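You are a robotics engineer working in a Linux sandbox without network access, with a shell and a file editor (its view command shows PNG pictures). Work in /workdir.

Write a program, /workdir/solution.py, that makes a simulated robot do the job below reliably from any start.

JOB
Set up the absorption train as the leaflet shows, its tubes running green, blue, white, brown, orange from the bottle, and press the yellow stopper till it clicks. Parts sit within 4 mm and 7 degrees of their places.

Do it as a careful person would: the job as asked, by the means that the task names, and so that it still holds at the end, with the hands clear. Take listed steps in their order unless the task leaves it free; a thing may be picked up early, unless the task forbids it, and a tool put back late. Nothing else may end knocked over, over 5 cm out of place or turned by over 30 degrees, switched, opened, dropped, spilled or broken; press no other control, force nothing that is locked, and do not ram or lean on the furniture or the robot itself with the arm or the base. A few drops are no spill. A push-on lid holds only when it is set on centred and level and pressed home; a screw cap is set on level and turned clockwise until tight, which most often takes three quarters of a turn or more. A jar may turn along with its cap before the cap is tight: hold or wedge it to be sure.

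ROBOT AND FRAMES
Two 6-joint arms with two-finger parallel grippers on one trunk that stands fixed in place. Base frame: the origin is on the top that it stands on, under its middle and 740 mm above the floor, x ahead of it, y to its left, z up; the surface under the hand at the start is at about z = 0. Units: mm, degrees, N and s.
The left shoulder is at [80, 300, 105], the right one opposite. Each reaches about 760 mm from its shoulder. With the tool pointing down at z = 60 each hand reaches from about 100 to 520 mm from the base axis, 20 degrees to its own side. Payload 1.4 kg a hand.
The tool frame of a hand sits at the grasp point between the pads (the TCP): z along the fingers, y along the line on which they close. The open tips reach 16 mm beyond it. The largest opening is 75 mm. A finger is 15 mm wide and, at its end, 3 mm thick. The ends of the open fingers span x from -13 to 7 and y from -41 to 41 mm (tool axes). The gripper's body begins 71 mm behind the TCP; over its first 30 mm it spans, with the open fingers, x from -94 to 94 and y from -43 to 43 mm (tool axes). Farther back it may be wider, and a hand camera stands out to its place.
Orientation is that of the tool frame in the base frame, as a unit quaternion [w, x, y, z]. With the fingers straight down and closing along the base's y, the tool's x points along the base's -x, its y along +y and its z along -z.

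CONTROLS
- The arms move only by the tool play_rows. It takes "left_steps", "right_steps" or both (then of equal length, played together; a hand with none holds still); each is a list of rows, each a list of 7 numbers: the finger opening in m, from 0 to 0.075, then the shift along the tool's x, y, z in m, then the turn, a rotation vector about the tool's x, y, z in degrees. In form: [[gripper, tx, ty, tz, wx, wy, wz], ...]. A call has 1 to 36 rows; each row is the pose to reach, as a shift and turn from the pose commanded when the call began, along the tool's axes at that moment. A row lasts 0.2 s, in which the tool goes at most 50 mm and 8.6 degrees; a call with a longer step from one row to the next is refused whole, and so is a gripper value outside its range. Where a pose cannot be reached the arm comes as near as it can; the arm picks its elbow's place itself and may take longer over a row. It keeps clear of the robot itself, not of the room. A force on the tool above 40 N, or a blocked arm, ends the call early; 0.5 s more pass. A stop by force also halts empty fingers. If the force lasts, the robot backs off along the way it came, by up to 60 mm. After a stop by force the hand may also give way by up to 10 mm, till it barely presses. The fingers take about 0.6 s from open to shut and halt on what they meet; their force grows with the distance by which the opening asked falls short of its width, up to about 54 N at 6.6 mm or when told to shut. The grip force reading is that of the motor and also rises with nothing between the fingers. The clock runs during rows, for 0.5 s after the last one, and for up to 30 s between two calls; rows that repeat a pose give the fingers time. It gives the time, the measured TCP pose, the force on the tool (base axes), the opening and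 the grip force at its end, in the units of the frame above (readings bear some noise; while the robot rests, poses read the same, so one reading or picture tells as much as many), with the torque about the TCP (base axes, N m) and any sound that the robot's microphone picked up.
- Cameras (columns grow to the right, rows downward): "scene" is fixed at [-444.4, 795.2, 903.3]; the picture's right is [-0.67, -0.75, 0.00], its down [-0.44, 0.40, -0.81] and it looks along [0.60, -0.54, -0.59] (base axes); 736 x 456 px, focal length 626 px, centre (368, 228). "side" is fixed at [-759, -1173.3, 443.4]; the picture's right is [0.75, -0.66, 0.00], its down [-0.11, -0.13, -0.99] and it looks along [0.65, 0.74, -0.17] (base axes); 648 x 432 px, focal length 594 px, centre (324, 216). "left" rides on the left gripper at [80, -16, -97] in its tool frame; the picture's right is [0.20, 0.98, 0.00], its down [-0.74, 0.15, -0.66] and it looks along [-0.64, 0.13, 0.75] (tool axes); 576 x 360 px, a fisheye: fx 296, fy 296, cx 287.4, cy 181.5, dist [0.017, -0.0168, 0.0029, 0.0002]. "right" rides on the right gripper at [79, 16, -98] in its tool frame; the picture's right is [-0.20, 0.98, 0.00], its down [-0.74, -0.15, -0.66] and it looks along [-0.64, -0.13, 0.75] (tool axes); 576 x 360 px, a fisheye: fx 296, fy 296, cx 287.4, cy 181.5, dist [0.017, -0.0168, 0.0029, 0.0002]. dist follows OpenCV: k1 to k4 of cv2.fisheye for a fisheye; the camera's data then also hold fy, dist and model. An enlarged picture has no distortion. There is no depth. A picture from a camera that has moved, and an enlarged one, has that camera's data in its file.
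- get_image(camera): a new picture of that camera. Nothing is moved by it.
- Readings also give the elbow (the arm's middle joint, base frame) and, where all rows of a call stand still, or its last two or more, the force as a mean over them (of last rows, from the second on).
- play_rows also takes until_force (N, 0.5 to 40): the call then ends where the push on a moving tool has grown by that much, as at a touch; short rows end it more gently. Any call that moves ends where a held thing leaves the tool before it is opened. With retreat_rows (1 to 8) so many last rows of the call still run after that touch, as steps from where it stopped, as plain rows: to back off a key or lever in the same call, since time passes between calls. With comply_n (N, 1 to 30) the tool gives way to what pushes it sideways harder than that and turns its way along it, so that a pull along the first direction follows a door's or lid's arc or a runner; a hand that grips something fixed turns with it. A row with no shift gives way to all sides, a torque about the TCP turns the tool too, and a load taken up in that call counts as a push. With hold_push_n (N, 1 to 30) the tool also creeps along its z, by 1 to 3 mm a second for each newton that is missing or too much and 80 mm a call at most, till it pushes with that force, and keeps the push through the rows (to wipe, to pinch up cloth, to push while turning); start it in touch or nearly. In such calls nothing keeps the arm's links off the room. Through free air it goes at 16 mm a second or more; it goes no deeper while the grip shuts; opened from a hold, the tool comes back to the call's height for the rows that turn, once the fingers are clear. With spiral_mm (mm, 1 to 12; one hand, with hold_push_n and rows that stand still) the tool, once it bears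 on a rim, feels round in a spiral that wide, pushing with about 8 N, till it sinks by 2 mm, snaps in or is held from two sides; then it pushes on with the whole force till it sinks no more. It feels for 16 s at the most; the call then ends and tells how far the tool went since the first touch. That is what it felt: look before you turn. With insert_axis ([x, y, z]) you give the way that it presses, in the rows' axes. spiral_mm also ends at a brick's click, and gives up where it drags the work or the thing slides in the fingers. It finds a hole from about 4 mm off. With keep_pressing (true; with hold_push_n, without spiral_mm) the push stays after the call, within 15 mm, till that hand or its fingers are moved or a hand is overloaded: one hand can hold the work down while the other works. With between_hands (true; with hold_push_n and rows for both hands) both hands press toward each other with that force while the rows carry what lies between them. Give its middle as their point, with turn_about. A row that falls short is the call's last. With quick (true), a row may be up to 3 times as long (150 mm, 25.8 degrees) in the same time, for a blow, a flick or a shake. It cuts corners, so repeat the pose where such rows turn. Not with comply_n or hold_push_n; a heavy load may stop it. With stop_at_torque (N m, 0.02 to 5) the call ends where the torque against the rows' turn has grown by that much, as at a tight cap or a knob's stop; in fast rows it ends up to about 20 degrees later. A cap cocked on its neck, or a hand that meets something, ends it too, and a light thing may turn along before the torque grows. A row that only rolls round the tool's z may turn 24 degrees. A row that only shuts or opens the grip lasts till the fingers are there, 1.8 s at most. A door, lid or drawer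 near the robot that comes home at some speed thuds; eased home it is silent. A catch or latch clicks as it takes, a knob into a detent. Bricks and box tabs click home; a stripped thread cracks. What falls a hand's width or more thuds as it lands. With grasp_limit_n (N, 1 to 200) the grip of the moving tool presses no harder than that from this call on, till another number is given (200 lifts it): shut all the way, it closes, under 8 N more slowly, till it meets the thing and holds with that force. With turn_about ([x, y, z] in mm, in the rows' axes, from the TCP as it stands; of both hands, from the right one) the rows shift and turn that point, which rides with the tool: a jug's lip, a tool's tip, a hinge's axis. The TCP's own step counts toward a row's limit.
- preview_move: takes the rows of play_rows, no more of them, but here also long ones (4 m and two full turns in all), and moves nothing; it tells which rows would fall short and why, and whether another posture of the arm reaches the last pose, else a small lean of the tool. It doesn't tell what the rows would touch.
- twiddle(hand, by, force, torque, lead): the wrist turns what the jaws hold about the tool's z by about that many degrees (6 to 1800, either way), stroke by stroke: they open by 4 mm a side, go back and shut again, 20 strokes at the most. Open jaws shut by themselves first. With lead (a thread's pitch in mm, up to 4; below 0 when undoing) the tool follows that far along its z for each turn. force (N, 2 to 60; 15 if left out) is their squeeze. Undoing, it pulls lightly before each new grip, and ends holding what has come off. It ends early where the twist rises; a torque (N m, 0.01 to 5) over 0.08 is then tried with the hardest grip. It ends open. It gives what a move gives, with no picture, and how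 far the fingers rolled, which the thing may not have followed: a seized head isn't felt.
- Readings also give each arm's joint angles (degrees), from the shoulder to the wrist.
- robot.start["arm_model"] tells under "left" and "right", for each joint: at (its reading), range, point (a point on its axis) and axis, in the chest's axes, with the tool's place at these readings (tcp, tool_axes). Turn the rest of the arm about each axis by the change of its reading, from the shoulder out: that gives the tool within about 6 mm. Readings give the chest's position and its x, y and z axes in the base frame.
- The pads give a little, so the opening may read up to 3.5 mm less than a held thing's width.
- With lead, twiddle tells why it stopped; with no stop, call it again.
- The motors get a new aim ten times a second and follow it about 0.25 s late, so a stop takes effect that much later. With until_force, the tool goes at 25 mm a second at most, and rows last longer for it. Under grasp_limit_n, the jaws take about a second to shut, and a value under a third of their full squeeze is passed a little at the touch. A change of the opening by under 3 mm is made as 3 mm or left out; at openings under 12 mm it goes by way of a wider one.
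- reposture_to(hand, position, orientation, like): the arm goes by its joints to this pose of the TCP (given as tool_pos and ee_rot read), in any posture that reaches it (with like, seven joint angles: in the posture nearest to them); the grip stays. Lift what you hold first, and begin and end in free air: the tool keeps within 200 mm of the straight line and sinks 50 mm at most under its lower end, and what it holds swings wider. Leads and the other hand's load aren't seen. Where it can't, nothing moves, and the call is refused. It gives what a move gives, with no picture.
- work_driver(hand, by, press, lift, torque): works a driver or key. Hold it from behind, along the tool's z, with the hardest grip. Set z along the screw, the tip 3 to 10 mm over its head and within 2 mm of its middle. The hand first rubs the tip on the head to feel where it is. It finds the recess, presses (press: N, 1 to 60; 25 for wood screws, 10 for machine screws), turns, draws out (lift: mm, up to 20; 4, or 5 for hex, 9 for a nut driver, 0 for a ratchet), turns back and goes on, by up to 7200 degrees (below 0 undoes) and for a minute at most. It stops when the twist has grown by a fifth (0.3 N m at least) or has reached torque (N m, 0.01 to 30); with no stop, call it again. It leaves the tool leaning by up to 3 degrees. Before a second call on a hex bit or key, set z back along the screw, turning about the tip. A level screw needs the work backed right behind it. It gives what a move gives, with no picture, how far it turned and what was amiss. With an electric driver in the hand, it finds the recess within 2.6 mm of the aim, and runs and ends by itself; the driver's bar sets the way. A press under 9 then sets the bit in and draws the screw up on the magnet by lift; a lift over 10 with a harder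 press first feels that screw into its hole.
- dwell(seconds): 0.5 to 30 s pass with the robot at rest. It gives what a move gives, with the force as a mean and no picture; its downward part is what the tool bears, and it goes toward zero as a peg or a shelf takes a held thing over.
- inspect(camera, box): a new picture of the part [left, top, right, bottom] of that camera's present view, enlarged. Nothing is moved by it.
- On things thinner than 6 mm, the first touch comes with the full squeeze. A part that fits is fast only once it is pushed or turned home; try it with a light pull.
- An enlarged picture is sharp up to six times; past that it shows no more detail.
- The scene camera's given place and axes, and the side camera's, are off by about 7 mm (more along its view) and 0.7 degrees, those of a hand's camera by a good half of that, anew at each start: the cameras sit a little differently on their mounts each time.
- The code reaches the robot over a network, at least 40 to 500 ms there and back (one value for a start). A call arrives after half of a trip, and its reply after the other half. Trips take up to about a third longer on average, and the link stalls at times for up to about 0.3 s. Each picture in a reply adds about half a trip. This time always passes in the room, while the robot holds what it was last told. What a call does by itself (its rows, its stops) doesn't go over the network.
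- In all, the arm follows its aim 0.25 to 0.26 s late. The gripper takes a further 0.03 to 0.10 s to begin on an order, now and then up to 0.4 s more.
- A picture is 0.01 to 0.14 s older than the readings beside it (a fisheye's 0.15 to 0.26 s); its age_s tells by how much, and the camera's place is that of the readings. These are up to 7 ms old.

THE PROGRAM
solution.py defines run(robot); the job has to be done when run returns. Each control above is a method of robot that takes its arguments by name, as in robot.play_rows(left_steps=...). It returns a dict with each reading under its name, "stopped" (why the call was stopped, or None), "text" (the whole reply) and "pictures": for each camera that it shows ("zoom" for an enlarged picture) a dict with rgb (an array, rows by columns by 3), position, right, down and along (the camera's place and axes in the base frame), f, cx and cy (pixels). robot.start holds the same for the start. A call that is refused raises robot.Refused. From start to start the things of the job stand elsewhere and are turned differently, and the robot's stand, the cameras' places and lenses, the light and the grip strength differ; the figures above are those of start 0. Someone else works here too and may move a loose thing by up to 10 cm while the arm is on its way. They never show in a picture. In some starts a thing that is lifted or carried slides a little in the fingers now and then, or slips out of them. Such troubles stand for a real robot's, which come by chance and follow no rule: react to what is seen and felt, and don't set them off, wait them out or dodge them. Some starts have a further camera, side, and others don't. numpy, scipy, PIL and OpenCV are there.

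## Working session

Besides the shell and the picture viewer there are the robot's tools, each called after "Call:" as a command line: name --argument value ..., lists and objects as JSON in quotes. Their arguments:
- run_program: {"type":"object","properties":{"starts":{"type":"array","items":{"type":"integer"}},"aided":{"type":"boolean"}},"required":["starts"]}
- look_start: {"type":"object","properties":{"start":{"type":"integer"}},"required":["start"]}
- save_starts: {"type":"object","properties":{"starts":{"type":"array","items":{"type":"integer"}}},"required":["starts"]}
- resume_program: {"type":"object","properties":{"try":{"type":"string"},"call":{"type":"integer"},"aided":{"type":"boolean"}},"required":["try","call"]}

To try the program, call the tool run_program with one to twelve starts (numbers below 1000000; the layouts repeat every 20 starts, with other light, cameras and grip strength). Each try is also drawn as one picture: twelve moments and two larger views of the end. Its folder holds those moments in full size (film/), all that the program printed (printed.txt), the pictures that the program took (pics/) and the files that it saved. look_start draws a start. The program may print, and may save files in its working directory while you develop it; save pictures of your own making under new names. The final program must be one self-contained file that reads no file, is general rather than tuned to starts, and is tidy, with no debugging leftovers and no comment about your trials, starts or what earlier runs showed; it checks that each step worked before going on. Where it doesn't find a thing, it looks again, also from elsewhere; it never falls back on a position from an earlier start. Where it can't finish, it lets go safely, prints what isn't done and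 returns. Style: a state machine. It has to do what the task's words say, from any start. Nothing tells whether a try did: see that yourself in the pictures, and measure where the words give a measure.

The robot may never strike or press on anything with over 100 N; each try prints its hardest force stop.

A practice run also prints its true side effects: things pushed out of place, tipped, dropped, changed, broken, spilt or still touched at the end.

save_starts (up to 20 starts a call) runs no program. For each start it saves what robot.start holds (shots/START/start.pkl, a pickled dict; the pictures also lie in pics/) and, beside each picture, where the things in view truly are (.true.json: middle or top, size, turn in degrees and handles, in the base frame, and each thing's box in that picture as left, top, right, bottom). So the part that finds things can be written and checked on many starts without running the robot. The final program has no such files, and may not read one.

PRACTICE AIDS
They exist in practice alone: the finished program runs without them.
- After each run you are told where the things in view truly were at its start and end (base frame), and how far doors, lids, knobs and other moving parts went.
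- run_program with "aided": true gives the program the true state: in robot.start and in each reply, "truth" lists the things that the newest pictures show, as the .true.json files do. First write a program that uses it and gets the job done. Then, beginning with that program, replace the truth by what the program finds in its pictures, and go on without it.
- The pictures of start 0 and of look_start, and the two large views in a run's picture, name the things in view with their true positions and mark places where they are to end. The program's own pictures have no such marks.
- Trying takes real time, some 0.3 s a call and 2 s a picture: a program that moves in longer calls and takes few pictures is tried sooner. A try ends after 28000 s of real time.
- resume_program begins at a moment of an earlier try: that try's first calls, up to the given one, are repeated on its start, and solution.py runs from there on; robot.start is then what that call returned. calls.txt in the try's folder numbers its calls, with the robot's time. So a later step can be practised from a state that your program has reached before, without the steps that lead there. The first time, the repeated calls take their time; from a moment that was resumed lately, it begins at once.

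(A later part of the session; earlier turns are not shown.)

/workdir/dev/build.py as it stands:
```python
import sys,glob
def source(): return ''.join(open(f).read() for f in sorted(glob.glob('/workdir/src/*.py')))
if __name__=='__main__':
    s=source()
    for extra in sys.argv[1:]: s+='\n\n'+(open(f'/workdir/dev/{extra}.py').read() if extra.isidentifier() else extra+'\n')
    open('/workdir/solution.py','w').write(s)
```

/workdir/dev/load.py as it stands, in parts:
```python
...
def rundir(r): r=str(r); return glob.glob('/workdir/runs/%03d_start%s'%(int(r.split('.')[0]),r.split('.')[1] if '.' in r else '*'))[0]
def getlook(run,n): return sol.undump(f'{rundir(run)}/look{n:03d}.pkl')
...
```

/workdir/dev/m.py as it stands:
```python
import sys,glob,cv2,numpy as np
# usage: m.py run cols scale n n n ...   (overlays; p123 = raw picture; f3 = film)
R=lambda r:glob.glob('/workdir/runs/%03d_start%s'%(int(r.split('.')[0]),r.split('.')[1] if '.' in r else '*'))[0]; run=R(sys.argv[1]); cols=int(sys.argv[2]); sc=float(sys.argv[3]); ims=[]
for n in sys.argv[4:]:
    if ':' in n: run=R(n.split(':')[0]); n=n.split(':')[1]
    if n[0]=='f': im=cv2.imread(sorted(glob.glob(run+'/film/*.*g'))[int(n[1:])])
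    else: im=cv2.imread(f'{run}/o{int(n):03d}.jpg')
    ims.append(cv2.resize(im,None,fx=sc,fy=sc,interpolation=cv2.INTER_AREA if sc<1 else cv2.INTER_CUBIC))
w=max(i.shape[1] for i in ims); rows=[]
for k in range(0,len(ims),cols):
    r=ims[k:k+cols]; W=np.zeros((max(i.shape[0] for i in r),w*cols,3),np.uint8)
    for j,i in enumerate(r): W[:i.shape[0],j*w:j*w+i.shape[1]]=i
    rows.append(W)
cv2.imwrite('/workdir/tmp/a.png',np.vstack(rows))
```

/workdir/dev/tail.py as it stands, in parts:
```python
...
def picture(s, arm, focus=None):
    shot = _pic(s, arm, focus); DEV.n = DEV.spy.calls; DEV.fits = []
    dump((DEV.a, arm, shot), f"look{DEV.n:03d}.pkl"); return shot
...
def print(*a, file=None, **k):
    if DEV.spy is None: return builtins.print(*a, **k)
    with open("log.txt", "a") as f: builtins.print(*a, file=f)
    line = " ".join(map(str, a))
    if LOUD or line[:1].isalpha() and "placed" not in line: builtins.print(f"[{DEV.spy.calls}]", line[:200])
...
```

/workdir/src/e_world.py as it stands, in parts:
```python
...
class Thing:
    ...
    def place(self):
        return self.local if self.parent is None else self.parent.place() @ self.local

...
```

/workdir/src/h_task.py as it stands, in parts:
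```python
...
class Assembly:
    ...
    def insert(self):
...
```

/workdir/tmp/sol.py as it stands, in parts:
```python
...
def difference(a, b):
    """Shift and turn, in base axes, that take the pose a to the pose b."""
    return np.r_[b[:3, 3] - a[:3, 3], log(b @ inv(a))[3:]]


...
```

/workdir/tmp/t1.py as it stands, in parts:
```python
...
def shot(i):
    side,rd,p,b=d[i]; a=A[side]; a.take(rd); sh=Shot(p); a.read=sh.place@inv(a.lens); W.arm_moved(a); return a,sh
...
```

Call:
run_program --starts '[1,7,8,9]'

```text
start 1: the program ran to its end; ended at 559 s after 395 calls; force stops 0; side effects: none; picture: runs/027_start1/film.png
truly, at the start (base frame, mm): absorption rack middle [318.0, 67.0, 41.0], turned -94.0 degrees; two-necked bottle middle [283.0, 376.0, 64.0], turned -89.0 degrees; green absorption tube middle [404.0, 332.0, 63.0], turned -89.0 degrees; blue absorption tube middle [403.0, 470.0, 63.0], turned -89.0 degrees; white absorption tube middle [405.0, 286.0, 63.0], turned -89.0 degrees; brown absorption tube middle [403.0, 423.0, 63.0], turned -89.0 degrees; orange absorption tube middle [404.0, 378.0, 63.0], turned -89.0 degrees; glass bridge middle [264.0, -199.0, 30.0], turned -88.0 degrees; glass bridge middle [268.0, -315.0, 30.0], turned -88.0 degrees; glass bridge middle [324.0, -198.0, 30.0], turned -88.0 degrees; glass bridge middle [328.0, -313.0, 30.0], turned -88.0 degrees; glass bridge middle [384.0, -196.0, 30.0], turned -88.0 degrees; guard tube middle [447.0, -302.0, 49.0], turned -88.0 degrees; dropping funnel middle [444.0, -202.0, 57.0], turned -88.0 degrees; funnel stopper middle [388.0, -312.0, 21.0], turned 92.0 degrees; bridge tray middle [351.0, -255.0, 9.0], turned -88.0 degrees
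truly, at the end (base frame, mm): absorption rack middle [318.0, 67.0, 41.0], turned -94.0 degrees; two-necked bottle middle [327.0, 192.0, 77.0], turned -94.0 degrees; green absorption tube middle [323.0, 142.0, 76.0], turned -94.0 degrees; blue absorption tube middle [319.0, 92.0, 76.0], turned -94.0 degrees; white absorption tube middle [316.0, 42.0, 76.0], turned -94.0 degrees; brown absorption tube middle [313.0, -8.0, 76.0], turned -94.0 degrees; orange absorption tube middle [310.0, -58.0, 76.0], turned -94.0 degrees; glass bridge middle [306.0, 168.0, 150.0], turned -94.0 degrees; glass bridge middle [340.0, 116.0, 151.0], turned 85.0 degrees; glass bridge middle [298.0, 69.0, 150.0], turned -93.0 degrees; glass bridge middle [333.0, 16.0, 150.0], turned -93.0 degrees; glass bridge middle [292.0, -32.0, 150.0], turned -93.0 degrees; guard tube middle [330.0, -59.0, 169.0], turned -94.0 degrees; dropping funnel middle [346.0, 190.0, 177.0], turned -97.0 degrees; funnel stopper middle [346.0, 190.0, 233.0], turned 89.0 degrees; absorption tube tray middle [353.0, 377.0, 27.0], turned -89.0 degrees
[82] LIFT {'stopped': 'stopped in row 5 (left hand): the held thing left the tool; the commanded pose is now the measured one'}
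[82] lift: the blue tube isn't in the hand
[127] insert: the white tube doesn't go home
[389] PRESS {'heard': 'snap'}
[395] real 96.926034513

start 7: the program ran to its end; ended at 599 s after 379 calls; force stops 0; side effects: none; picture: runs/027_start7/film.png
truly, at the start (base frame, mm): absorption rack middle [268.0, 158.0, 41.0], turned -96.0 degrees; two-necked bottle middle [222.0, 478.0, 64.0], turned -92.0 degrees; green absorption tube middle [342.0, 429.0, 63.0], turned -92.0 degrees; blue absorption tube middle [345.0, 566.0, 63.0], turned -92.0 degrees; white absorption tube middle [340.0, 383.0, 63.0], turned -92.0 degrees; brown absorption tube middle [344.0, 520.0, 63.0], turned -92.0 degrees; orange absorption tube middle [343.0, 474.0, 63.0], turned -92.0 degrees; glass bridge middle [220.0, -102.0, 30.0], turned -90.0 degrees; glass bridge middle [220.0, -218.0, 30.0], turned -90.0 degrees; glass bridge middle [280.0, -102.0, 30.0], turned -90.0 degrees; glass bridge middle [280.0, -218.0, 30.0], turned -90.0 degrees; glass bridge middle [340.0, -102.0, 30.0], turned -90.0 degrees; guard tube middle [400.0, -210.0, 49.0], turned -90.0 degrees; dropping funnel middle [400.0, -110.0, 57.0], turned -90.0 degrees; funnel stopper middle [340.0, -218.0, 21.0], turned 90.0 degrees; bridge tray middle [305.0, -160.0, 9.0], turned -90.0 degrees
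truly, at the end (base frame, mm): absorption rack middle [268.0, 158.0, 41.0], turned -96.0 degrees; two-necked bottle middle [281.0, 283.0, 77.0], turned -96.0 degrees; green absorption tube middle [266.0, 133.0, 76.0], turned -96.0 degrees; blue absorption tube middle [271.0, 183.0, 76.0], turned -96.0 degrees; white absorption tube middle [276.0, 232.0, 76.0], turned -96.0 degrees; brown absorption tube middle [260.0, 84.0, 76.0], turned -97.0 degrees; orange absorption tube middle [255.0, 34.0, 76.0], turned -96.0 degrees; glass bridge middle [260.0, 260.0, 150.0], turned -97.0 degrees; glass bridge middle [292.0, 206.0, 150.0], turned -96.0 degrees; glass bridge middle [249.0, 160.0, 150.0], turned -96.0 degrees; glass bridge middle [282.0, 106.0, 150.0], turned -95.0 degrees; glass bridge middle [239.0, 62.0, 151.0], turned -96.0 degrees; guard tube middle [275.0, 34.0, 169.0], turned -97.0 degrees; dropping funnel middle [301.0, 281.0, 177.0], turned -95.0 degrees; funnel stopper middle [301.0, 281.0, 233.0], turned 77.0 degrees; absorption tube tray middle [292.0, 476.0, 27.0], turned -92.0 degrees
[373] PRESS {'heard': 'snap'}
[379] real 94.292035552

start 8: the program ran to its end; ended at 33 s after 17 calls; force stops 0; side effects: none; picture: runs/027_start8/film.png
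truly, at the start (base frame, mm): absorption rack middle [213.0, -35.0, 41.0], turned -86.0 degrees; two-necked bottle middle [186.0, 289.0, 64.0], turned -91.0 degrees; green absorption tube middle [305.0, 240.0, 63.0], turned -89.0 degrees; blue absorption tube middle [301.0, 378.0, 63.0], turned -88.0 degrees; white absorption tube middle [307.0, 194.0, 63.0], turned -88.0 degrees; brown absorption tube middle [303.0, 332.0, 63.0], turned -88.0 degrees; orange absorption tube middle [302.0, 286.0, 63.0], turned -88.0 degrees; glass bridge middle [170.0, -302.0, 30.0], turned -90.0 degrees; glass bridge middle [170.0, -418.0, 30.0], turned -90.0 degrees; glass bridge middle [230.0, -302.0, 30.0], turned -90.0 degrees; glass bridge middle [230.0, -418.0, 30.0], turned -90.0 degrees; glass bridge middle [290.0, -302.0, 30.0], turned -90.0 degrees; guard tube middle [350.0, -410.0, 49.0], turned -90.0 degrees; dropping funnel middle [350.0, -310.0, 57.0], turned -90.0 degrees; funnel stopper middle [290.0, -418.0, 21.0], turned 90.0 degrees; absorption tube tray middle [253.0, 285.0, 27.0], turned -88.0 degrees
truly, at the end (base frame, mm): absorption rack middle [213.0, -35.0, 41.0], turned -86.0 degrees; two-necked bottle middle [186.0, 289.0, 64.0], turned -91.0 degrees; green absorption tube middle [305.0, 240.0, 63.0], turned -89.0 degrees; blue absorption tube middle [301.0, 378.0, 63.0], turned -88.0 degrees; white absorption tube middle [307.0, 194.0, 63.0], turned -88.0 degrees; brown absorption tube middle [303.0, 332.0, 63.0], turned -88.0 degrees; orange absorption tube middle [302.0, 286.0, 63.0], turned -88.0 degrees; glass bridge middle [170.0, -302.0, 30.0], turned -90.0 degrees; glass bridge middle [170.0, -418.0, 30.0], turned -90.0 degrees; glass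 bridge middle [230.0, -302.0, 30.0], turned -90.0 degrees; glass bridge middle [230.0, -418.0, 30.0], turned -90.0 degrees; glass bridge middle [290.0, -302.0, 30.0], turned -90.0 degrees; guard tube middle [350.0, -410.0, 49.0], turned -90.0 degrees; dropping funnel middle [350.0, -310.0, 57.0], turned -90.0 degrees; funnel stopper middle [290.0, -418.0, 21.0], turned 90.0 degrees; bridge tray middle [255.0, -360.0, 9.0], turned -90.0 degrees
[17] survey: the left arm was stopped on its way
[17] Not done: 
[17] real 4.931506968

start 9: the program ran to its end; ended at 508 s after 359 calls; force stops 0; side effects: none; picture: runs/027_start9/film.png
truly, at the start (base frame, mm): absorption rack middle [314.0, 145.0, 41.0], turned -91.0 degrees; two-necked bottle middle [261.0, 494.0, 64.0], turned -90.0 degrees; green absorption tube middle [382.0, 448.0, 63.0], turned -90.0 degrees; blue absorption tube middle [382.0, 586.0, 63.0], turned -90.0 degrees; white absorption tube middle [381.0, 402.0, 63.0], turned -90.0 degrees; brown absorption tube middle [382.0, 540.0, 63.0], turned -90.0 degrees; orange absorption tube middle [382.0, 494.0, 63.0], turned -90.0 degrees; glass bridge middle [269.0, -106.0, 30.0], turned -92.0 degrees; glass bridge middle [265.0, -222.0, 30.0], turned -92.0 degrees; glass bridge middle [329.0, -109.0, 30.0], turned -92.0 degrees; glass bridge middle [325.0, -225.0, 30.0], turned -92.0 degrees; glass bridge middle [389.0, -111.0, 30.0], turned -92.0 degrees; guard tube middle [445.0, -221.0, 49.0], turned -92.0 degrees; dropping funnel middle [449.0, -121.0, 57.0], turned -92.0 degrees; funnel stopper middle [385.0, -227.0, 21.0], turned 88.0 degrees; bridge tray middle [352.0, -167.0, 9.0], turned -92.0 degrees
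truly, at the end (base frame, mm): absorption rack middle [314.0, 145.0, 41.0], turned -91.0 degrees; two-necked bottle middle [315.0, 270.0, 77.0], turned -91.0 degrees; green absorption tube middle [315.0, 220.0, 76.0], turned -91.0 degrees; blue absorption tube middle [314.0, 170.0, 76.0], turned -90.0 degrees; white absorption tube middle [313.0, 120.0, 76.0], turned -90.0 degrees; brown absorption tube middle [313.0, 70.0, 76.0], turned -91.0 degrees; orange absorption tube middle [313.0, 21.0, 76.0], turned -91.0 degrees; glass bridge middle [296.0, 246.0, 150.0], turned -90.0 degrees; glass bridge middle [334.0, 196.0, 150.0], turned -92.0 degrees; glass bridge middle [294.0, 145.0, 150.0], turned -91.0 degrees; glass bridge middle [331.0, 95.0, 151.0], turned -91.0 degrees; glass bridge middle [293.0, 46.0, 150.0], turned -89.0 degrees; guard tube middle [331.0, 22.0, 169.0], turned -92.0 degrees; dropping funnel middle [449.0, -121.0, 57.0], turned -92.0 degrees; funnel stopper middle [385.0, -227.0, 21.0], turned 88.0 degrees; bridge tray middle [352.0, -168.0, 9.0], turned -92.0 degrees
[322] approach: the funnel isn't where it was
[330] approach: the funnel isn't where it was
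[334] approach: the funnel isn't where it was
[338] approach: the funnel isn't where it was
[347] approach: the funnel isn't where it was
[351] approach: the funnel isn't where it was
[355] approach: the funnel isn't where it was
[359] approach: the funnel isn't where it was
[359] Not done: funnel, stopper, stopper
[359] real 102.653867441
```

```bash
cd /workdir; for s in 1 7 9; do grep -n "array" runs/027_start$s/log.txt; done; tail -12 runs/027_start8/log.txt; grep -n -A14 "== approach funnel" runs/027_start9/log.txt | head -60; grep -E "tipped|righted|peck|  in |home|placed" runs/027_start{1,7,9}/log.txt | cut -d: -f2 | tr '\n' ';' | tr -s ' '
```

```text
24:  [array([48., 58., 82.]), array([61., 55., 51.]), array([85.5, 64. , 49. ]), array([51., 74., 61.]), array([116. , 119.5, 117.5])] (3, 0, 4, 1, 2) 0.2
48:  [array([42.5, 54. , 83.7]), array([68.7, 64. , 59.7]), array([112. ,  96.5,  83.3]), array([159., 171., 176.]), array([112.3, 115.7, 114.7])] (4, 0, 3, 1, 2) 0.5
24:  [array([53.5, 62. , 88. ]), array([68.5, 57.5, 51. ]), array([110.5,  75. ,  49. ]), array([62., 87., 69.]), array([138.5, 137. , 129. ])] (3, 0, 4, 1, 2) 0.1
  [array([ 63.,  78., 115.]), array([80.5, 68. , 59. ]), array([147.5,  95.5,  59. ]), array([68., 95., 74.]), array([157., 156., 145.])] (3, 0, 4, 1, 2) 0.1
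  (13) l n=12 at [169.7  64.9 214.1] lag [-0.1  4.  -0.2  0.6 -0.2 -0. ] F [ 0.1  0.7 -0.7] w 75.0 g 0.1   
    [14] l fingers 0.00 d=[ 0.  0.  0.  0.  0. -0.]
    [14] l rack 0.76 d=[ -8.8 -58.1   0.6   0.3  -0.4   3.2]
  (15) l n=19 at [240.6  63.7 192. ] lag [-0.4  0.5  0.3  0.1  0.5  0.2] F [ 0.8 -0.2  1.2] w 75.0 g 0.0   
    [16] l fingers 0.00 d=[-0.  0.  0.  0.  0.  0.]
    [16] l rack 0.83 d=[-3.2  5.4 -2.4 -0.8  0.4  0.6]
  (17) l n=27 at [242.9  71.5 194.6] lag [ -40.  -378.9  -54.9  -80.3   47.4  146.7] F [ 0.8 -1.1 -0.1] w 75.0 g 0.0  SHORT ['left hand out of reach, approached as far as the arm can'] 
survey: the left arm was stopped on its way
== give_up  call 17 t=32.7
Not done: 
real 4.931506968
603:== approach funnel call 319 t=420.4
604-  (320) r n=19 at [ 282.  -457.5  247. ] lag [ 1.  -0.9 -2.6  0.1  0.7 -0.2] F [-0.2  0.8 -0.9] w 33.4 g 0.0   
605-  (321) l n=30 at [ 453.1 -119.9   98. ] lag [ -3.1   4.1 -10.4   1.6   1.5  -0.1] F [-3.2  2.7 -1.3] w 50.2 g 0.0   
606-    [322] l tray 0.00 d=[ 0.  0.  0. -0.  0. -0.]
607-    [322] l funnel 0.00 d=[ 0.  0.  0. -0. -0.  0.]
608-approach: the funnel isn't where it was
609-== retry funnel call 322 t=437.1
610-== search funnel call 322 t=437.1
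611-  (323) l n=11 at [274.3 -76.8 117.3] lag [ -2.7   5.6 -10.6   1.7   1.2   0. ] F [-0.7  1.9 -2.4] w 50.2 g 0.2   
612-    [324] l fingers 0.90 d=[-0. -0. -0.  0.  0. -0.]
613-    [324] l tray 0.00 d=[ 0. -0. -0. -0. -0. -0.]
614-  (325) l n=10 at [ 263.3 -155.9  108.6] lag [-0.9 -0.1 -0.4 -0.2  0.2 -0.1] F [-2.   7.6 -2.6] w 50.2 g 0.0   
615-    [326] l fingers 0.74 d=[ 0. -0. -0.  0.  0. -0.]
616-    [326] l tray 0.85 d=[ 1.9 -0.9  0.6 -0.2 -0.2 -0.2]
617-  (327) l n=11 at [314.5 -33.9 191. ] lag [-1.7 -0.5 -2.6  0.2  0.3 -0.3] F [ 0.6 -0.8 -1.4] w 50.2 g 0.2   
--
620:== approach funnel call 328 t=448.1
621-  (329) l n=13 at [ 456.1 -122.5  114.3] lag [ 0.1  1.8  5.1 -0.1 -0.6 -0.3] F [ 2.5 -1.4  2.2] w 50.2 g 0.1   
622-    [330] l tray 0.00 d=[ 0.  0.  0. -0.  0.  0.]
623-    [330] l funnel 0.00 d=[ 0. -0.  0. -0.  0.  0.]
624-approach: the funnel isn't where it was
625-== retry funnel call 330 t=452.3
626-== search funnel call 330 t=452.3
627-  (331) l n=11 at [ 315.2 -150.5   74.1] lag [-3.7  3.9 -7.5  1.8  0.9 -0.3] F [-1.2  4.1 -2.1] w 50.2 g 0.0   
628-    [332] l fingers 0.66 d=[ 0. -0. -0.  0. -0.  0.]
629-    [332] l tray 0.83 d=[ 4.6  1.5  5.7  0.3 -1.2  0.2]
630:== approach funnel call 332 t=456.3
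631-  (333) l n=10 at [ 453.1 -128.8  103.7] lag [-4.8  0.  -8.6  1.3  1.  -0.1] F [ 3.1 -3.3  2.1] w 50.2 g 0.0   
632-    [334] l tray 0.00 d=[ 0.  0. -0. -0.  0. -0.]
633-    [334] l funnel 0.00 d=[ 0.  0.  0.  0. -0.  0.]
634-approach: the funnel isn't where it was
635-== retry funnel call 334 t=459.9
636-== search funnel call 334 t=459.9
637-  (335) l n=12 at [ 316.3 -162.2   56.2] lag [-1.3  2.9 -2.   0.5  0.4 -0.1] F [-2.9  5.5 -1.3] w 50.2 g 0.1   
638-    [336] l fingers 0.91 d=[ 0. -0. -0.  0.  0.  0.]
639-    [336] l tray 0.75 d=[ 2.4 -0.   0.9  0.1 -0.5  0.1]
640:== approach funnel call 336 t=465.2
641-  (337) l n=12 at [ 453.3 -125.8   95.6] lag [ -3.5   3.  -14.8   1.7   1.6  -0.1] F [ 2.  -1.3  0.4] w 50.2 g 0.0   
642-    [338] l tray 0.00 d=[ 0.  0. -0.  0.  0.  0.]
643-    [338] l funnel 0.00 d=[ 0.  0.  0.  0. -0.  0.]
644-approach: the funnel isn't where it was
645-== retry funnel call 338 t=469.5
646-== search funnel call 338 t=469.5
647-  (339) l n=11 at [ 456.7 -129.5  167.1] lag [189.5 -17.1  24.  -15.9 -10.   16.8] F [-1.8  1.4 -0.5] w 50.2 g 0.0  SHORT ['left hand out of reach, approached as far as the arm can'] 
648-  (340) l n=8 at [ 235.3 -103.9  120.2] lag [ -3.    8.8 -13.1   1.9   1.1  -0. ] F [-2.3  6.  -3.6] w 50.2 g 0.0   
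649-    [341] l fingers 0.71 d=[ 0. -0.  0. -0. -0. -0.]
650-    [341] l tray 0.00 d=[ 0.  0.  0.  0. -0.  0.]
651-  (342) l n=8 at [307.8 -78.4 162.3] lag [-3.   0.6 -0.4  0.7  0.4  0.5] F [-1.   0.  -1.4] w 50.2 g 0.1   
652-    [343] l fingers 0.95 d=[ 0. -0. -0.  0.  0.  0.]
653-    [343] l tray 0.78 d=[-2.2 -2.  -2.  -0.5 -0.1  0.2]
654-  (344) l n=6 at [ 234.4 -187.6   69.7] lag [-3.6  4.4 -3.7  1.1  1.   0. ] F [-1.4  3.7  0.2] w 50.2 g 0.1   
--
657:== approach funnel call 345 t=479.1
658-  (346) l n=14 at [ 455.2 -127.4  117.4] lag [-1.2  0.4  7.1 -0.5 -0.7  0.2] F [ 1.5 -2.1  2.1] w 50.2 g 0.1   
659-    [347] l tray 0.00 d=[ 0.  0.  0.  0. -0. -0.]
660-    [347] l funnel 0.00 d=[ 0.  0.  0.  0. -0.  0.]
661-approach: the funnel isn't where it was
662-== retry funnel call 347 t=483.5
663-== search funnel call 347 t=483.5
664-  (348) l n=12 at [285.9 -78.2 101. ] lag [-2.3  3.2 -4.   0.9  1.   0.2] F [ 0.7 -1.7  0.2] w 50.2 g 0.1   
 tipped 55.8; righted 46.2; peck 0 34.0; peck 1 29.1; home 0.3; bottle placed [ 0.5 1.1 0.1 0.3 -0.2 0.1]; in 45.4; home 0.5; green tube placed [-0.2 0.7 0.5 0.5 0. -0.6]; in 42.1; home 0.4; blue tube placed [ 0.5 -0.7 0.3 -0.9 -0.9 -0.4]; in 52.8; home 7.9;insert; in 46.9; home 0.8; white tube placed [ 0.1 0.2 0.5 0.1 -0.8 -1. ]; in 42.2; home 0.5; brown tube placed [ 0.1 -0.4 0.4 -0.7 -0.2 0.2]; in 42.6; home 0.5; orange tube placed [-0.3 0. 0.5 -0.5 -0.1 -0.4]; in 1.2; home 0.0; bridge placed [ 0.5 0.1 -0. -0.3 -0.6 -0.1]; in 0.2; home 0.1; bridge placed [ 0.3 0.6 -0.2 -0.4 -0. 0.1]; in 1.2; home 0.1; bridge placed [-0.1 0.1 -0.2 0.3 0.1 0.5]; in -0.2; home 0.0; bridge placed [-0.2 0.6 -0.1 0.2 -0.7 0.1]; in 0.0; home -0.0; bridge placed [ 0.5 0.5 -0.1 0.1 -0.2 0.1]; in 0.5; home 0.2; guard tube placed [ 0.6 0.2 -0.4 -0. 0.6 -0.6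]; in 1.1; home 0.7; funnel placed [ 0.1 -0.2 0.3 -0.6 0.1 0.3]; in 1.0; home 1.4; stopper placed [-0.1 -0.4 1.2 0.1 0.1 0.1]; stopper placed [ 0.4 0. -0.2 0. -0.1 -0.3]; tipped 56.3; righted 44.3; peck 0 30.4; home 0.4; bottle placed [-0.1 0.4 0.5 0.1 -0.1 0.4]; in 42.4; home 0.5; green tube placed [ 0.2 0. 0.5 -0.3 -0.9 0. ]; in 50.1; home 0.5; blue tube placed [-0.2 -0.4 0.4 -0.4 0. -0.9]; in 43.2; home 0.6; white tube placed [-0.1 -0.4 0.3 -0.4 -0.1 -1. ]; in 40.2; home 0.3; brown tube placed [-0.5 -0.4 0.3 -0.5 0.2 0.5]; in 41.3; home 0.7; orange tube placed [-0.3 -0.4 0.4 -0.8 -0.4 -0.1]; in 0.3; home 0.6; bridge placed [ 0.5 -0.1 0.2 -0.3 -0.5 -0.3]; in 0.9; home 0.1; bridge placed [-0.1 0.5 -0. -0.1 0.3 0.2]; in 0.6; home 0.4; bridge placed [ 0.2 0.1 0.1 0. -0.4 -0.4]; in 1.7; home 0.1; bridge placed [-0.5 0.1 0. 0. 0.3 -0. ]; in 0.8; home 0.2; bridge placed [-0.1 -0.1 0.1 0.1 0.4 -0.4]; in 0.6; home -0.1; guard tube placed [ 0.2 0.4 -0.6 -0.3 0.7 0.2]; in 0.4; home 0.4; funnel placed [ 0.2 0.1 0. -0.1 0. -2.6]; in 2.3; home 0.9; stopper placed [ 0.6 -0.1 1.2 -0.3 -1. -0.1]; stopper placed [ 0.5 -0.4 -0.1 -0.5 -0.4 0.2]; tipped 54.7; righted 43.3; peck 0 34.5; peck 1 34.3; peck 2 24.5; home 0.2; bottle placed [ 0.1 0.8 0.3 0.3 -0. -0.5]; in 42.5; home 0.4; green tube placed [ 1.1 -0.4 0.1 -0.2 -0.9 -0.1]; in 43.3; home 0.4; blue tube placed [ 0.5 -0.2 0.2 -0.3 -0.8 -0.7]; in 42.3; home 0.4; white tube placed [ 0.2 -0. 0.3 -0.4 -0.6 -0.1]; in 42.3; home 0.4; brown tube placed [ 0.6 -0.6 0.3 -0.7 -0.9 0.6]; in 42.7; home 0.5; orange tube placed [ 0.2 -0.5 0.3 -0.7 -0.5 0.3]; in 0.2; home 0.6; bridge placed [ 0.2 0.6 -0.2 -0.2 -0. -0.1]; in 2.2; home 0.1; bridge placed [-0.3 0.1 -0. 0.2 -0.8 -0.2]; in 0.6; home 0.6; bridge placed [ 0.2 -0.1 0. -0. -0.2 0.2]; in 1.9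; home 0.2; bridge placed [-0.2 -0.3 0.1 0.4 -0. 0.1]; in 2.2; home -0.1; bridge placed [-0. 0.2 -0.3 -0.2 -1.1 0.6]; in 1.7; home -0.8; guard tube placed [ 0.9 0.3 -0.7 -0.1 -0.2 -0.2];
```

```bash
cd /workdir; sed -n 1,60p runs/027_start7/log.txt | cut -c1-130 | grep -v "^  (" ; ls runs/027_start7/o0[0-3]* | tr '\n' ' '; python3 dev/m.py 27.9 2 0.7 322 330 334 338
```

```text
== survey  call 0 t=0
    [4] l fingers 0.66 d=[ 1.7 -1.4 -3.2  0.   0.   0. ]
    [4] l tube stand 0.60 d=[-77.6  -5.1 -10.9  -4.   -0.3   1.6]
    [6] l fingers 0.00 d=[ 0.  0.  0. -0. -0.  0.]
    [6] l tube stand 0.82 d=[-5.2  2.4 -0.6 -0.1  0.6 -0. ]
    [8] l fingers 0.00 d=[ 0.  0.  0. -0.  0. -0.]
    [8] l bottle 0.77 d=[-0.1 -3.2 -1.   0.1 -0.1 -0.2]
    [10] l fingers 0.64 d=[-0.  -0.1  0.2  0.  -0.  -0. ]
    [10] l bottle 0.68 d=[-2.8 -1.3 -0.5  0.2  0.6  0.1]
    [12] l fingers 0.93 d=[-0.  0.  0.  0. -0. -0.]
    [12] l tube stand 0.84 d=[-1.1  0.  -0.  -0.   0.3  0.1]
    [12] l tube 0.56 d=[ 0.2  0.   0.  -0.9 -0.  -0. ]
    [12] l tube 0.45 d=[-0.2 -0.3 -0.2 -1.   0.5 -0. ]
    [12] l tube 0.61 d=[-0.2 -0.4 -0.3 -1.   0.4  0. ]
    [12] l tube 0.63 d=[ 0.1 -0.1  0.  -0.9 -0.2  0.1]
    [12] l tube 0.77 d=[ 0.  -0.2  0.2 -0.9 -0.1  0.4]
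    [14] l fingers 0.60 d=[ 0. -0. -0.  0. -0. -0.]
    [14] l tube stand 0.80 d=[-1.6 -0.1  1.   0.1  0.1  0.1]
    [14] l tube 0.53 d=[ 0.1  0.1 -0.1 -0.1 -0.  -0.2]
    [14] l tube 0.57 d=[ 0.3  0.  -0.1 -0.1 -0.2  0.5]
    [14] l tube 0.59 d=[ 0.1 -0.   0.1 -0.   0.1 -0.4]
    [14] l tube 0.00 d=[ 0.  0. -0.  0.  0.  0.]
    [14] l tube 0.55 d=[ 0.2  0.  -0.2  0.1 -0.2  0. ]
    [16] l fingers 0.73 d=[ 0. -0.  0. -0. -0.  0.]
    [16] l tube stand 0.74 d=[ 0.1  0.6  0.7 -0.1  0.2 -0. ]
    [16] l tube 0.69 d=[-0.2  0.2 -0.1 -0.1 -0.  -0.2]
    [16] l tube 0.75 d=[-0.   0.4 -0.1  0.1 -0.  -0.3]
    [16] l tube 0.70 d=[-0.   0.2 -0.4 -0.1 -0.1  0.2]
    [16] l tube 0.55 d=[ 0.   0.1 -0.4 -0.  -0.2  0. ]
    [16] l tube 0.00 d=[ 0.  0.  0.  0.  0. -0.]
    [18] l fingers 0.86 d=[-0. -0. -0. -0. -0. -0.]
    [18] l tube stand 0.79 d=[ 0.7 -1.2 -0.9 -0.1 -0.3  0.1]
    [18] l tube 0.78 d=[-0.   0.1  0.1 -0.1  0.1  0.1]
    [18] l tube 0.73 d=[ 0.1 -0.   0.2 -0.1 -0.1 -0.1]
    [18] l tube 0.74 d=[ 0.1  0.1  0.1 -0.  -0.2  0.1]
    [18] l tube 0.69 d=[ 0.  -0.   0.2 -0.1  0.1 -0. ]
    [18] l tube 0.80 d=[-0.2  0.1  0.   0.   0.1 -0.1]
  [array([42.5, 54. , 83.7]), array([68.7, 64. , 59.7]), array([112. ,  96.5,  83.3]), array([159., 171., 176.]), array([112.3, 11
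    [20] l fingers 0.90 d=[-0.  0. -0.  0.  0.  0.]
    [20] l rack 0.82 d=[-9.7 12.4  0.7  0.1 -0.7 -5.2]
    [22] l fingers 0.94 d=[ 0. -0. -0.  0. -0.  0.]
    [22] l rack 0.85 d=[-0.2  0.6 -0.4  0.1 -0.1  0. ]
    [25] r fingers 0.89 d=[ 7.9  2.1 -1.3 -0.1  0.1  0.1]
    [25] r tray 0.86 d=[-1.6 14.  -7.8 -2.  -0.7  4.9]
    [27] r fingers 0.78 d=[ 0. -0. -0. -0.  0. -0.]
runs/027_start7/o004.jpg runs/027_start7/o006.jpg runs/027_start7/o008.jpg runs/027_start7/o010.jpg runs/027_start7/o012.jpg runs/027_start7/o014.jpg runs/027_start7/o016.jpg runs/027_start7/o018.jpg runs/027_start7/o020.jpg runs/027_start7/o022.jpg runs/027_start7/o025.jpg runs/027_start7/o027.jpg runs/027_start7/o029.jpg runs/027_start7/o031.jpg runs/027_start7/o034.jpg runs/027_start7/o037.jpg 
```

View /workdir/tmp/a.png

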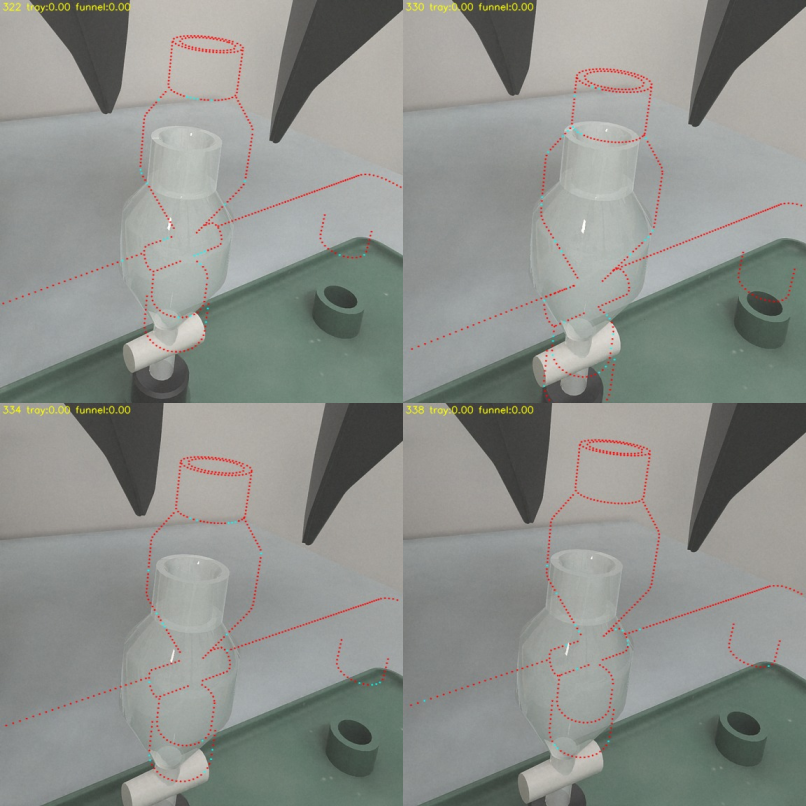

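```bash
cd /workdir; cat > tmp/t.py <<'E'
import sys; sys.path.insert(0,'/workdir/dev')
from load import *
for r in ('27.9','27.1'):
  out=[]
  for f in sorted(glob.glob(rundir(r)+'/look*.pkl')):
    n=int(f[-7:-4]); a,arm,shot=getlook(r,n)
    d=difference(arm.read,shot.place@inv(arm.lens))
    if norm(d[:3])>1.2: print(r,n,arm.name,d,shot.picture.get('age_s'),arm.angles, round(norm(arm.read[:2,3]-arm.chain.foot[:2])))
print([k for k in shot.picture])
E
python3 tmp/t.py; grep -E "^ *32[0-3] " runs/027_start9/calls.txt | cut -c1-200; python3 dev/m.py 27.9 2 0.8 f9 f10 f11
```

```text
27.9 175 right [-0.71 -1.16 -0.61 -0.05  0.03  0.14] 0.18 [ -4.5 -13.  131.7  63.6  43.1 -98.7] 222
27.9 178 right [-0.76 -1.22 -0.65 -0.07  0.04  0.11] 0.18 [ -3.4  -9.4 135.8  56.4  43.3 -97.4] 224
27.9 182 right [-0.67 -1.33 -0.78 -0.09  0.08  0.1 ] 0.187 [ -3.5 -11.6 131.3  64.   43.3 -97.4] 221
27.9 184 right [-0.87 -1.49 -0.56 -0.16  0.02  0.1 ] 0.175 [ 56.4  43.4  37.   57.5  68.7 -30.2] 565
27.9 186 right [-0.93 -0.91 -1.1  -0.17  0.13  0.16] 0.165 [ 56.3  42.5  39.8  54.7  68.2 -30.2] 568
27.9 194 right [-1.41 -1.06 -0.85 -0.04  0.08  0.03] 0.183 [ 56.3  37.8  53.7  43.8  67.9 -29.8] 569
27.9 198 right [-0.8  -1.33 -0.73  0.01  0.04 -0.  ] 0.163 [ 56.3  40.3  42.   52.1  67.9 -29.8] 569
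27.9 200 right [-0.92 -1.17 -0.13 -0.16  0.11  0.02] 0.164 [  4.8  -0.2 116.8  60.9  56.3 -87.1] 279
27.9 202 right [-0.66 -1.49 -0.38 -0.07  0.11  0.07] 0.173 [  4.2   1.6 121.6  53.8  56.3 -87.7] 282
27.9 206 right [-0.75 -1.05 -0.39 -0.08  0.01  0.05] 0.163 [  4.   -0.3 118.2  59.7  56.  -88.4] 278
27.9 209 right [-0.83 -1.07 -0.35 -0.1   0.03  0.06] 0.181 [ 51.1  31.   51.2  68.9  69.7 -39. ] 477
27.9 211 right [-0.64 -1.32 -0.39 -0.14 -0.04  0.04] 0.184 [ 51.3  32.5  49.3  69.8  70.1 -38.8] 481
27.9 219 right [-0.96 -1.37 -0.52 -0.13  0.1   0.08] 0.179 [ 51.3  28.9  61.4  60.3  70.  -38.1] 481
27.9 223 right [-1.14 -1.12 -0.23 -0.11 -0.    0.01] 0.183 [ 51.2  30.3  52.   67.9  70.  -38.2] 478
27.9 225 right [-0.62 -1.39 -0.51 -0.12  0.07  0.11] 0.185 [ 24.1 -12.7 136.6  28.1  45.1 -56.9] 294
27.9 228 right [-0.94 -1.29 -0.92 -0.11  0.   -0.02] 0.158 [ 23.3 -12.2 142.3  21.9  44.7 -57.2] 286
27.9 232 right [-0.52 -1.41 -0.89 -0.14  0.09  0.01] 0.176 [ 23.1 -14.1 137.5  29.3  43.8 -57.5] 287
27.9 234 right [-0.81 -1.32 -0.81 -0.06  0.07  0.16] 0.166 [ 61.4  43.6  39.7  47.1  67.7 -21.7] 592
27.9 236 right [-0.42 -1.6  -0.48 -0.09  0.01 -0.  ] 0.186 [ 61.1  46.1  36.4  48.9  66.9 -21.8] 596
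27.9 240 right [-0.77 -1.1  -0.66 -0.13  0.05 -0.02] 0.164 [ 61.   42.2  49.2  39.2  66.3 -22. ] 596
27.9 244 right [-1.33 -1.35 -0.57 -0.1   0.01 -0.  ] 0.164 [ 61.   44.   39.1  46.9  66.2 -21.9] 594
27.9 246 right [-0.9  -0.95 -0.48 -0.04  0.02  0.05] 0.182 [ 26.2   4.2 111.9  47.6  59.8 -62.5] 337
27.9 250 right [-0.57 -0.85 -0.8  -0.11  0.06  0.05] 0.157 [ 26.9   4.5 119.3  38.1  60.1 -61.5] 335
27.9 254 right [-0.7  -1.37 -0.54 -0.11  0.09  0.06] 0.178 [ 26.4   3.3 114.9  45.3  60.  -62.4] 331
27.9 257 right [-0.84 -1.24 -0.58 -0.17  0.05  0.06] 0.156 [ 58.9  43.8  28.1  77.3  73.4 -30.5] 508
27.9 259 right [-0.88 -1.06 -0.57 -0.19  0.07  0.11] 0.176 [ 58.5  40.5  37.6  72.4  73.1 -30.6] 505
27.9 266 right [-0.47 -1.33 -0.47 -0.13  0.05  0.07] 0.167 [ 58.4  34.3  52.9  61.1  72.6 -30.6] 505
27.9 270 right [-1.21 -0.87 -0.34 -0.11  0.1   0.07] 0.163 [ 58.1  37.8  39.9  70.5  72.4 -30.7] 503
27.9 272 right [-0.97 -1.09 -0.25 -0.14  0.1   0.08] 0.181 [ 21.6  14.9 100.8  50.2  58.9 -67.2] 380
27.9 275 right [-0.5  -1.4  -1.02 -0.16  0.22  0.02] 0.165 [ 21.9  16.4 104.5  44.1  58.7 -67.3] 384
27.9 285 right [-0.82 -1.   -0.5  -0.12  0.02  0.03] 0.156 [ 50.8  16.7  71.5  64.4  68.8 -38.6] 420
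27.9 292 right [-0.76 -1.21 -0.54 -0.16  0.11  0.02] 0.164 [ 50.7  14.4  81.2  56.2  68.6 -38.8] 420
27.9 296 right [-0.86 -1.32 -0.37 -0.06  0.06  0.03] 0.178 [ 50.6  15.   73.5  62.6  68.5 -39.2] 419
27.9 322 left [ 0.26  0.33 -1.41  0.23  0.19  0.14] 0.216 [45.9 59.6 23.4 66.9 89.8 -0.2] 566
27.9 334 left [ 1.21 -0.63  1.32 -0.27 -0.29  0.02] 0.235 [46.3 58.3 24.6 64.4 89.3  1.3] 573
27.9 336 left [ 1.2  -1.48  2.   -0.38 -0.22  0.03] 0.234 [60.4 36.8 74.2 37.4 94.9 14.4] 518
27.9 338 left [ 0.37  0.29 -1.88  0.16  0.13  0.05] 0.22 [46.2 59.2 24.4 64.9 89.3  0.7] 571
27.9 341 left [ 1.09 -2.14  3.32 -0.51 -0.28  0.13] 0.222 [ 67.9  28.1  69.3  68.4 108.7  53. ] 429
27.1 12 left [ 0.56 -0.96  0.47  0.05 -0.05 -0.07] 0.234 [ 16.5  -4.5  91.8  78.7 107.9  79.3] 293
27.1 21 right [-1.18  0.08 -0.35  0.03  0.07  0.04] 0.209 [-26.1 -27.7 107.2  80.5  78.7 -54. ] 187
27.1 76 left [ 1.34  0.03 -0.19  0.08 -0.06  0.1 ] 0.248 [ 29.3  -9.3 104.7  60.6  75.4 -25.9] 289
27.1 112 left [ 1.13 -0.45  0.03  0.06 -0.04 -0.04] 0.249 [ -4.    5.3  98.9  63.3  64.5 -61.1] 330
27.1 127 left [ 1.25 -0.1  -0.05  0.02  0.02 -0.03] 0.232 [ 44.8   0.6 101.5  50.5  78.9 -14.9] 348
27.1 144 left [ 1.48  0.14  0.11  0.09 -0.12  0.01] 0.232 [ 44.7   0.2  96.5  55.1  79.2 -14.4] 348
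27.1 187 left [ 1.17 -0.68 -0.18  0.14  0.13 -0.09] 0.233 [56.6 18.7 74.9 59.7 88.9  6.6] 422
27.1 198 right [ 1.13  0.12 -0.43  0.04  0.07  0.02] 0.195 [ 13.1  -8.8 125.4  72.  123.5 101.8] 207
27.1 200 right [-1.27 -1.67  0.02 -0.02 -0.07  0.01] 0.194 [ 51.9  36.2  42.9  70.   70.5 -29.6] 496
27.1 202 right [-1.33 -1.31 -0.01 -0.09 -0.02  0.08] 0.187 [ 51.5  37.8  40.9  71.3  70.7 -29.3] 497
27.1 210 right [-1.44 -1.18 -0.73 -0.11  0.01  0.07] 0.189 [ 51.5  33.5  54.   61.5  70.8 -29. ] 498
27.1 214 right [-1.91 -1.17  0.23  0.03 -0.08  0.14] 0.208 [ 51.5  36.1  42.2  70.5  70.8 -29.1] 495
27.1 216 right [-1.05 -1.26  0.07 -0.02 -0.04  0.04] 0.191 [ -14.9    6.9  109.7   75.9   56.9 -112.2] 269
27.1 219 right [-2.03 -1.55 -0.88 -0.02  0.04  0.02] 0.207 [ -15.6    8.   114.4   69.5   56.9 -111.9] 269
27.1 223 right [-1.2  -1.58  0.06  0.01 -0.06  0.08] 0.22 [ -15.7    6.9  110.3   75.7   56.7 -112.3] 267
27.1 225 right [-1.32 -1.39 -0.19 -0.02 -0.03  0.03] 0.209 [ 42.   16.1  72.6  64.9  64.5 -40.2] 414
27.1 227 right [-1.   -1.48 -0.39 -0.05 -0.08  0.  ] 0.212 [ 42.4  16.4  72.3  64.8  64.6 -40.3] 416
27.1 232 right [-1.01 -1.7  -0.4  -0.04 -0.05  0.03] 0.201 [ 42.6  14.9  80.6  57.5  64.8 -40.2] 418
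27.1 236 right [-0.78 -1.59 -0.22  0.03 -0.12 -0.1 ] 0.19 [ 42.6  15.1  73.7  63.6  64.8 -40.3] 414
27.1 238 right [-1.17 -1.61 -0.42 -0.09 -0.09  0.02] 0.189 [  7.1 -13.1 129.1  60.6  50.  -85.1] 228
27.1 240 right [-1.25 -1.18  0.06 -0.02  0.03  0.12] 0.219 [  6.7 -11.5 134.6  53.5  50.  -85. ] 227
27.1 244 right [-1.05 -2.09  0.06  0.04 -0.07 -0.03] 0.212 [  6.9 -13.1 129.9  60.   50.  -85. ] 227
27.1 246 right [-1.4  -1.53 -0.19 -0.04 -0.07  0.03] 0.204 [ 58.   37.6  42.8  62.8  71.9 -24. ] 523
27.1 248 right [-0.96 -1.77 -0.43  0.01  0.1  -0.09] 0.2 [ 57.8  39.8  39.3  64.8  71.3 -24.1] 526
27.1 253 right [-1.33 -1.74 -0.28  0.01 -0.08  0.02] 0.193 [ 57.7  35.6  52.6  55.2  71.1 -24.1] 527
27.1 257 right [-1.64 -1.71  0.04  0.05  0.03  0.05] 0.206 [ 57.8  37.6  41.8  63.4  71.  -24.1] 523
27.1 259 right [-1.23 -1.58 -0.18  0.01 -0.13 -0.01] 0.195 [  9.    0.  116.5  59.6  55.3 -83.1] 283
27.1 261 right [-0.95 -1.62 -0.    0.03 -0.04 -0.02] 0.214 [  8.6   1.8 121.1  52.8  55.1 -83.1] 285
27.1 268 right [-1.14 -1.54 -0.25 -0.02 -0.06  0.02] 0.209 [ 51.6  20.8  66.7  63.9  69.3 -30.6] 438
27.1 270 right [-1.01 -1.63 -0.34  0.01 -0.09 -0.07] 0.192 [ 51.7  20.7  66.9  63.8  69.1 -30.9] 438
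27.1 278 right [-1.34 -1.39 -0.09 -0.05 -0.02  0.11] 0.187 [ 51.5  18.3  76.7  55.4  68.3 -31.2] 438
27.1 282 right [-1.3  -1.72 -0.18  0.02 -0.05 -0.02] 0.216 [ 51.5  18.5  69.3  61.9  68.3 -31.2] 435
27.1 284 right [-1.45 -1.53 -0.36 -0.04 -0.1   0.08] 0.212 [  7.4  13.2 101.2  62.8  54.8 -85.2] 342
27.1 286 right [-0.95 -1.94 -0.28 -0.05 -0.07  0.05] 0.218 [  7.3  14.1 107.2  55.   54.8 -84.9] 341
27.1 289 right [-1.37 -1.2   0.31 -0.12 -0.02  0.04] 0.211 [  7.3  13.4 103.   60.8  54.7 -84.7] 340
27.1 292 right [-1.24 -1.06 -0.09 -0.04 -0.    0.06] 0.194 [ 41.7   3.2  86.6  64.3  65.9 -39.7] 355
27.1 294 right [-1.44 -1.55  0.11 -0.05 -0.03  0.01] 0.2 [ 41.    3.6  87.4  63.9  63.7 -38.5] 354
27.1 299 right [-0.99 -1.65 -0.18 -0.1  -0.08  0.11] 0.219 [ 40.3   2.3  95.3  56.8  62.6 -38.2] 355
27.1 303 right [-0.99 -1.6  -0.12 -0.   -0.04 -0.06] 0.205 [ 40.2   2.1  88.7  62.9  62.5 -38.1] 352
27.1 305 right [-1.19  0.08 -0.16  0.05  0.06  0.05] 0.211 [ -2.6   8.4 102.9  40.2  79.9 -18.4] 387
27.1 307 right [-1.37 -0.11  0.07 -0.08  0.04  0.05] 0.214 [ -2.8   9.1 109.   33.2  79.8 -18.6] 385
27.1 314 right [-1.38  0.17 -0.12  0.04  0.07  0.1 ] 0.219 [ 46.9   6.9  77.2  70.2 107.5  28.9] 360
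27.1 322 right [-1.25  0.17 -0.2  -0.02  0.11  0.01] 0.211 [ 46.    4.8  86.3  62.8 106.2  29.3] 360
27.1 329 left [ 1.26 -0.58  0.03  0.1  -0.18  0.05] 0.223 [53.6 57.8 30.5 45.1 94.3  7.4] 632
27.1 332 left [ 1.23 -0.28  0.09  0.   -0.04  0.  ] 0.229 [53.3 54.9 44.2 34.9 93.7  7.2] 630
27.1 342 left [ 1.17 -0.64  0.17  0.06 -0.09 -0.  ] 0.216 [  9.  -15.4 102.2  56.8  58.9 -33.5] 305
27.1 344 left [ 1.15 -0.38  0.06  0.19 -0.02 -0.03] 0.236 [  8.9 -15.8 103.2  55.4  58.6 -33.4] 306
27.1 348 left [ 1.39 -0.69  0.07  0.04 -0.02  0.04] 0.249 [  9.1 -17.9 110.4  49.5  58.5 -33.7] 306
27.1 352 left [ 1.52 -0.4  -0.01  0.09 -0.08  0.06] 0.218 [  9.  -16.7 102.6  55.9  58.4 -33.9] 304
27.1 355 right [-1.7  -1.29 -0.51 -0.03 -0.04  0.07] 0.214 [-23.4   6.8 118.3  47.6  35.4 -82.3] 326
27.1 357 right [-1.82 -1.45 -0.61  0.01 -0.03 -0.  ] 0.207 [-23.    9.8 122.   41.2  35.4 -83.1] 327
27.1 361 right [-1.72 -1.37 -0.66 -0.03  0.05 -0.01] 0.193 [-23.    8.1 118.   48.3  35.4 -83.3] 325
27.1 364 right [-1.56 -1.41 -0.11 -0.07 -0.09  0.03] 0.205 [59.7 40.  26.  59.7 90.7 -0.9] 559
27.1 366 right [-1.46 -1.26  0.44  0.05 -0.02  0.06] 0.192 [59.8 38.2 32.2 56.  91.2  0.8] 561
27.1 370 right [-1.69 -1.38 -1.01 -0.09  0.07  0.03] 0.201 [60.  29.8 52.5 41.5 92.   1.7] 561
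27.1 374 right [-2.19 -1.25 -0.14 -0.1  -0.01  0.13] 0.204 [59.9 33.5 39.3 50.7 92.   1.8] 558
['position', 'right', 'down', 'along', 'f', 'cx', 'cy', 'age_s', 'rgb']
320 426.0 s play_rows
321 437.1 s play_rows
322 437.2 s inspect
323 441.2 s play_rows
```

View /workdir/tmp/a.png

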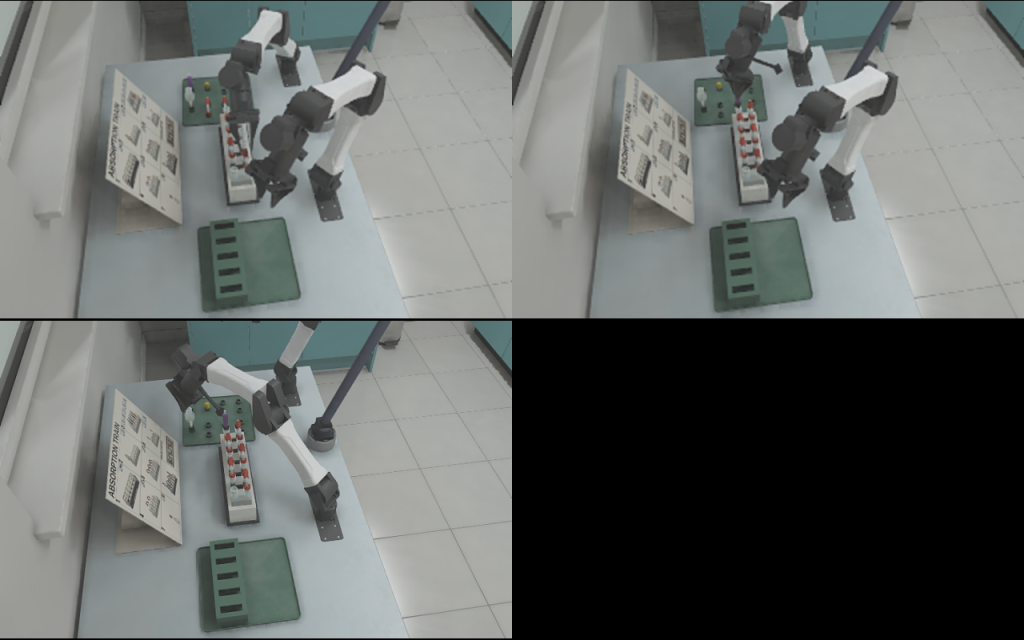

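```bash
cd /workdir; python3 dev/m.py 27.7 2 1 12 14 16 18
```

```text
(no output)
```

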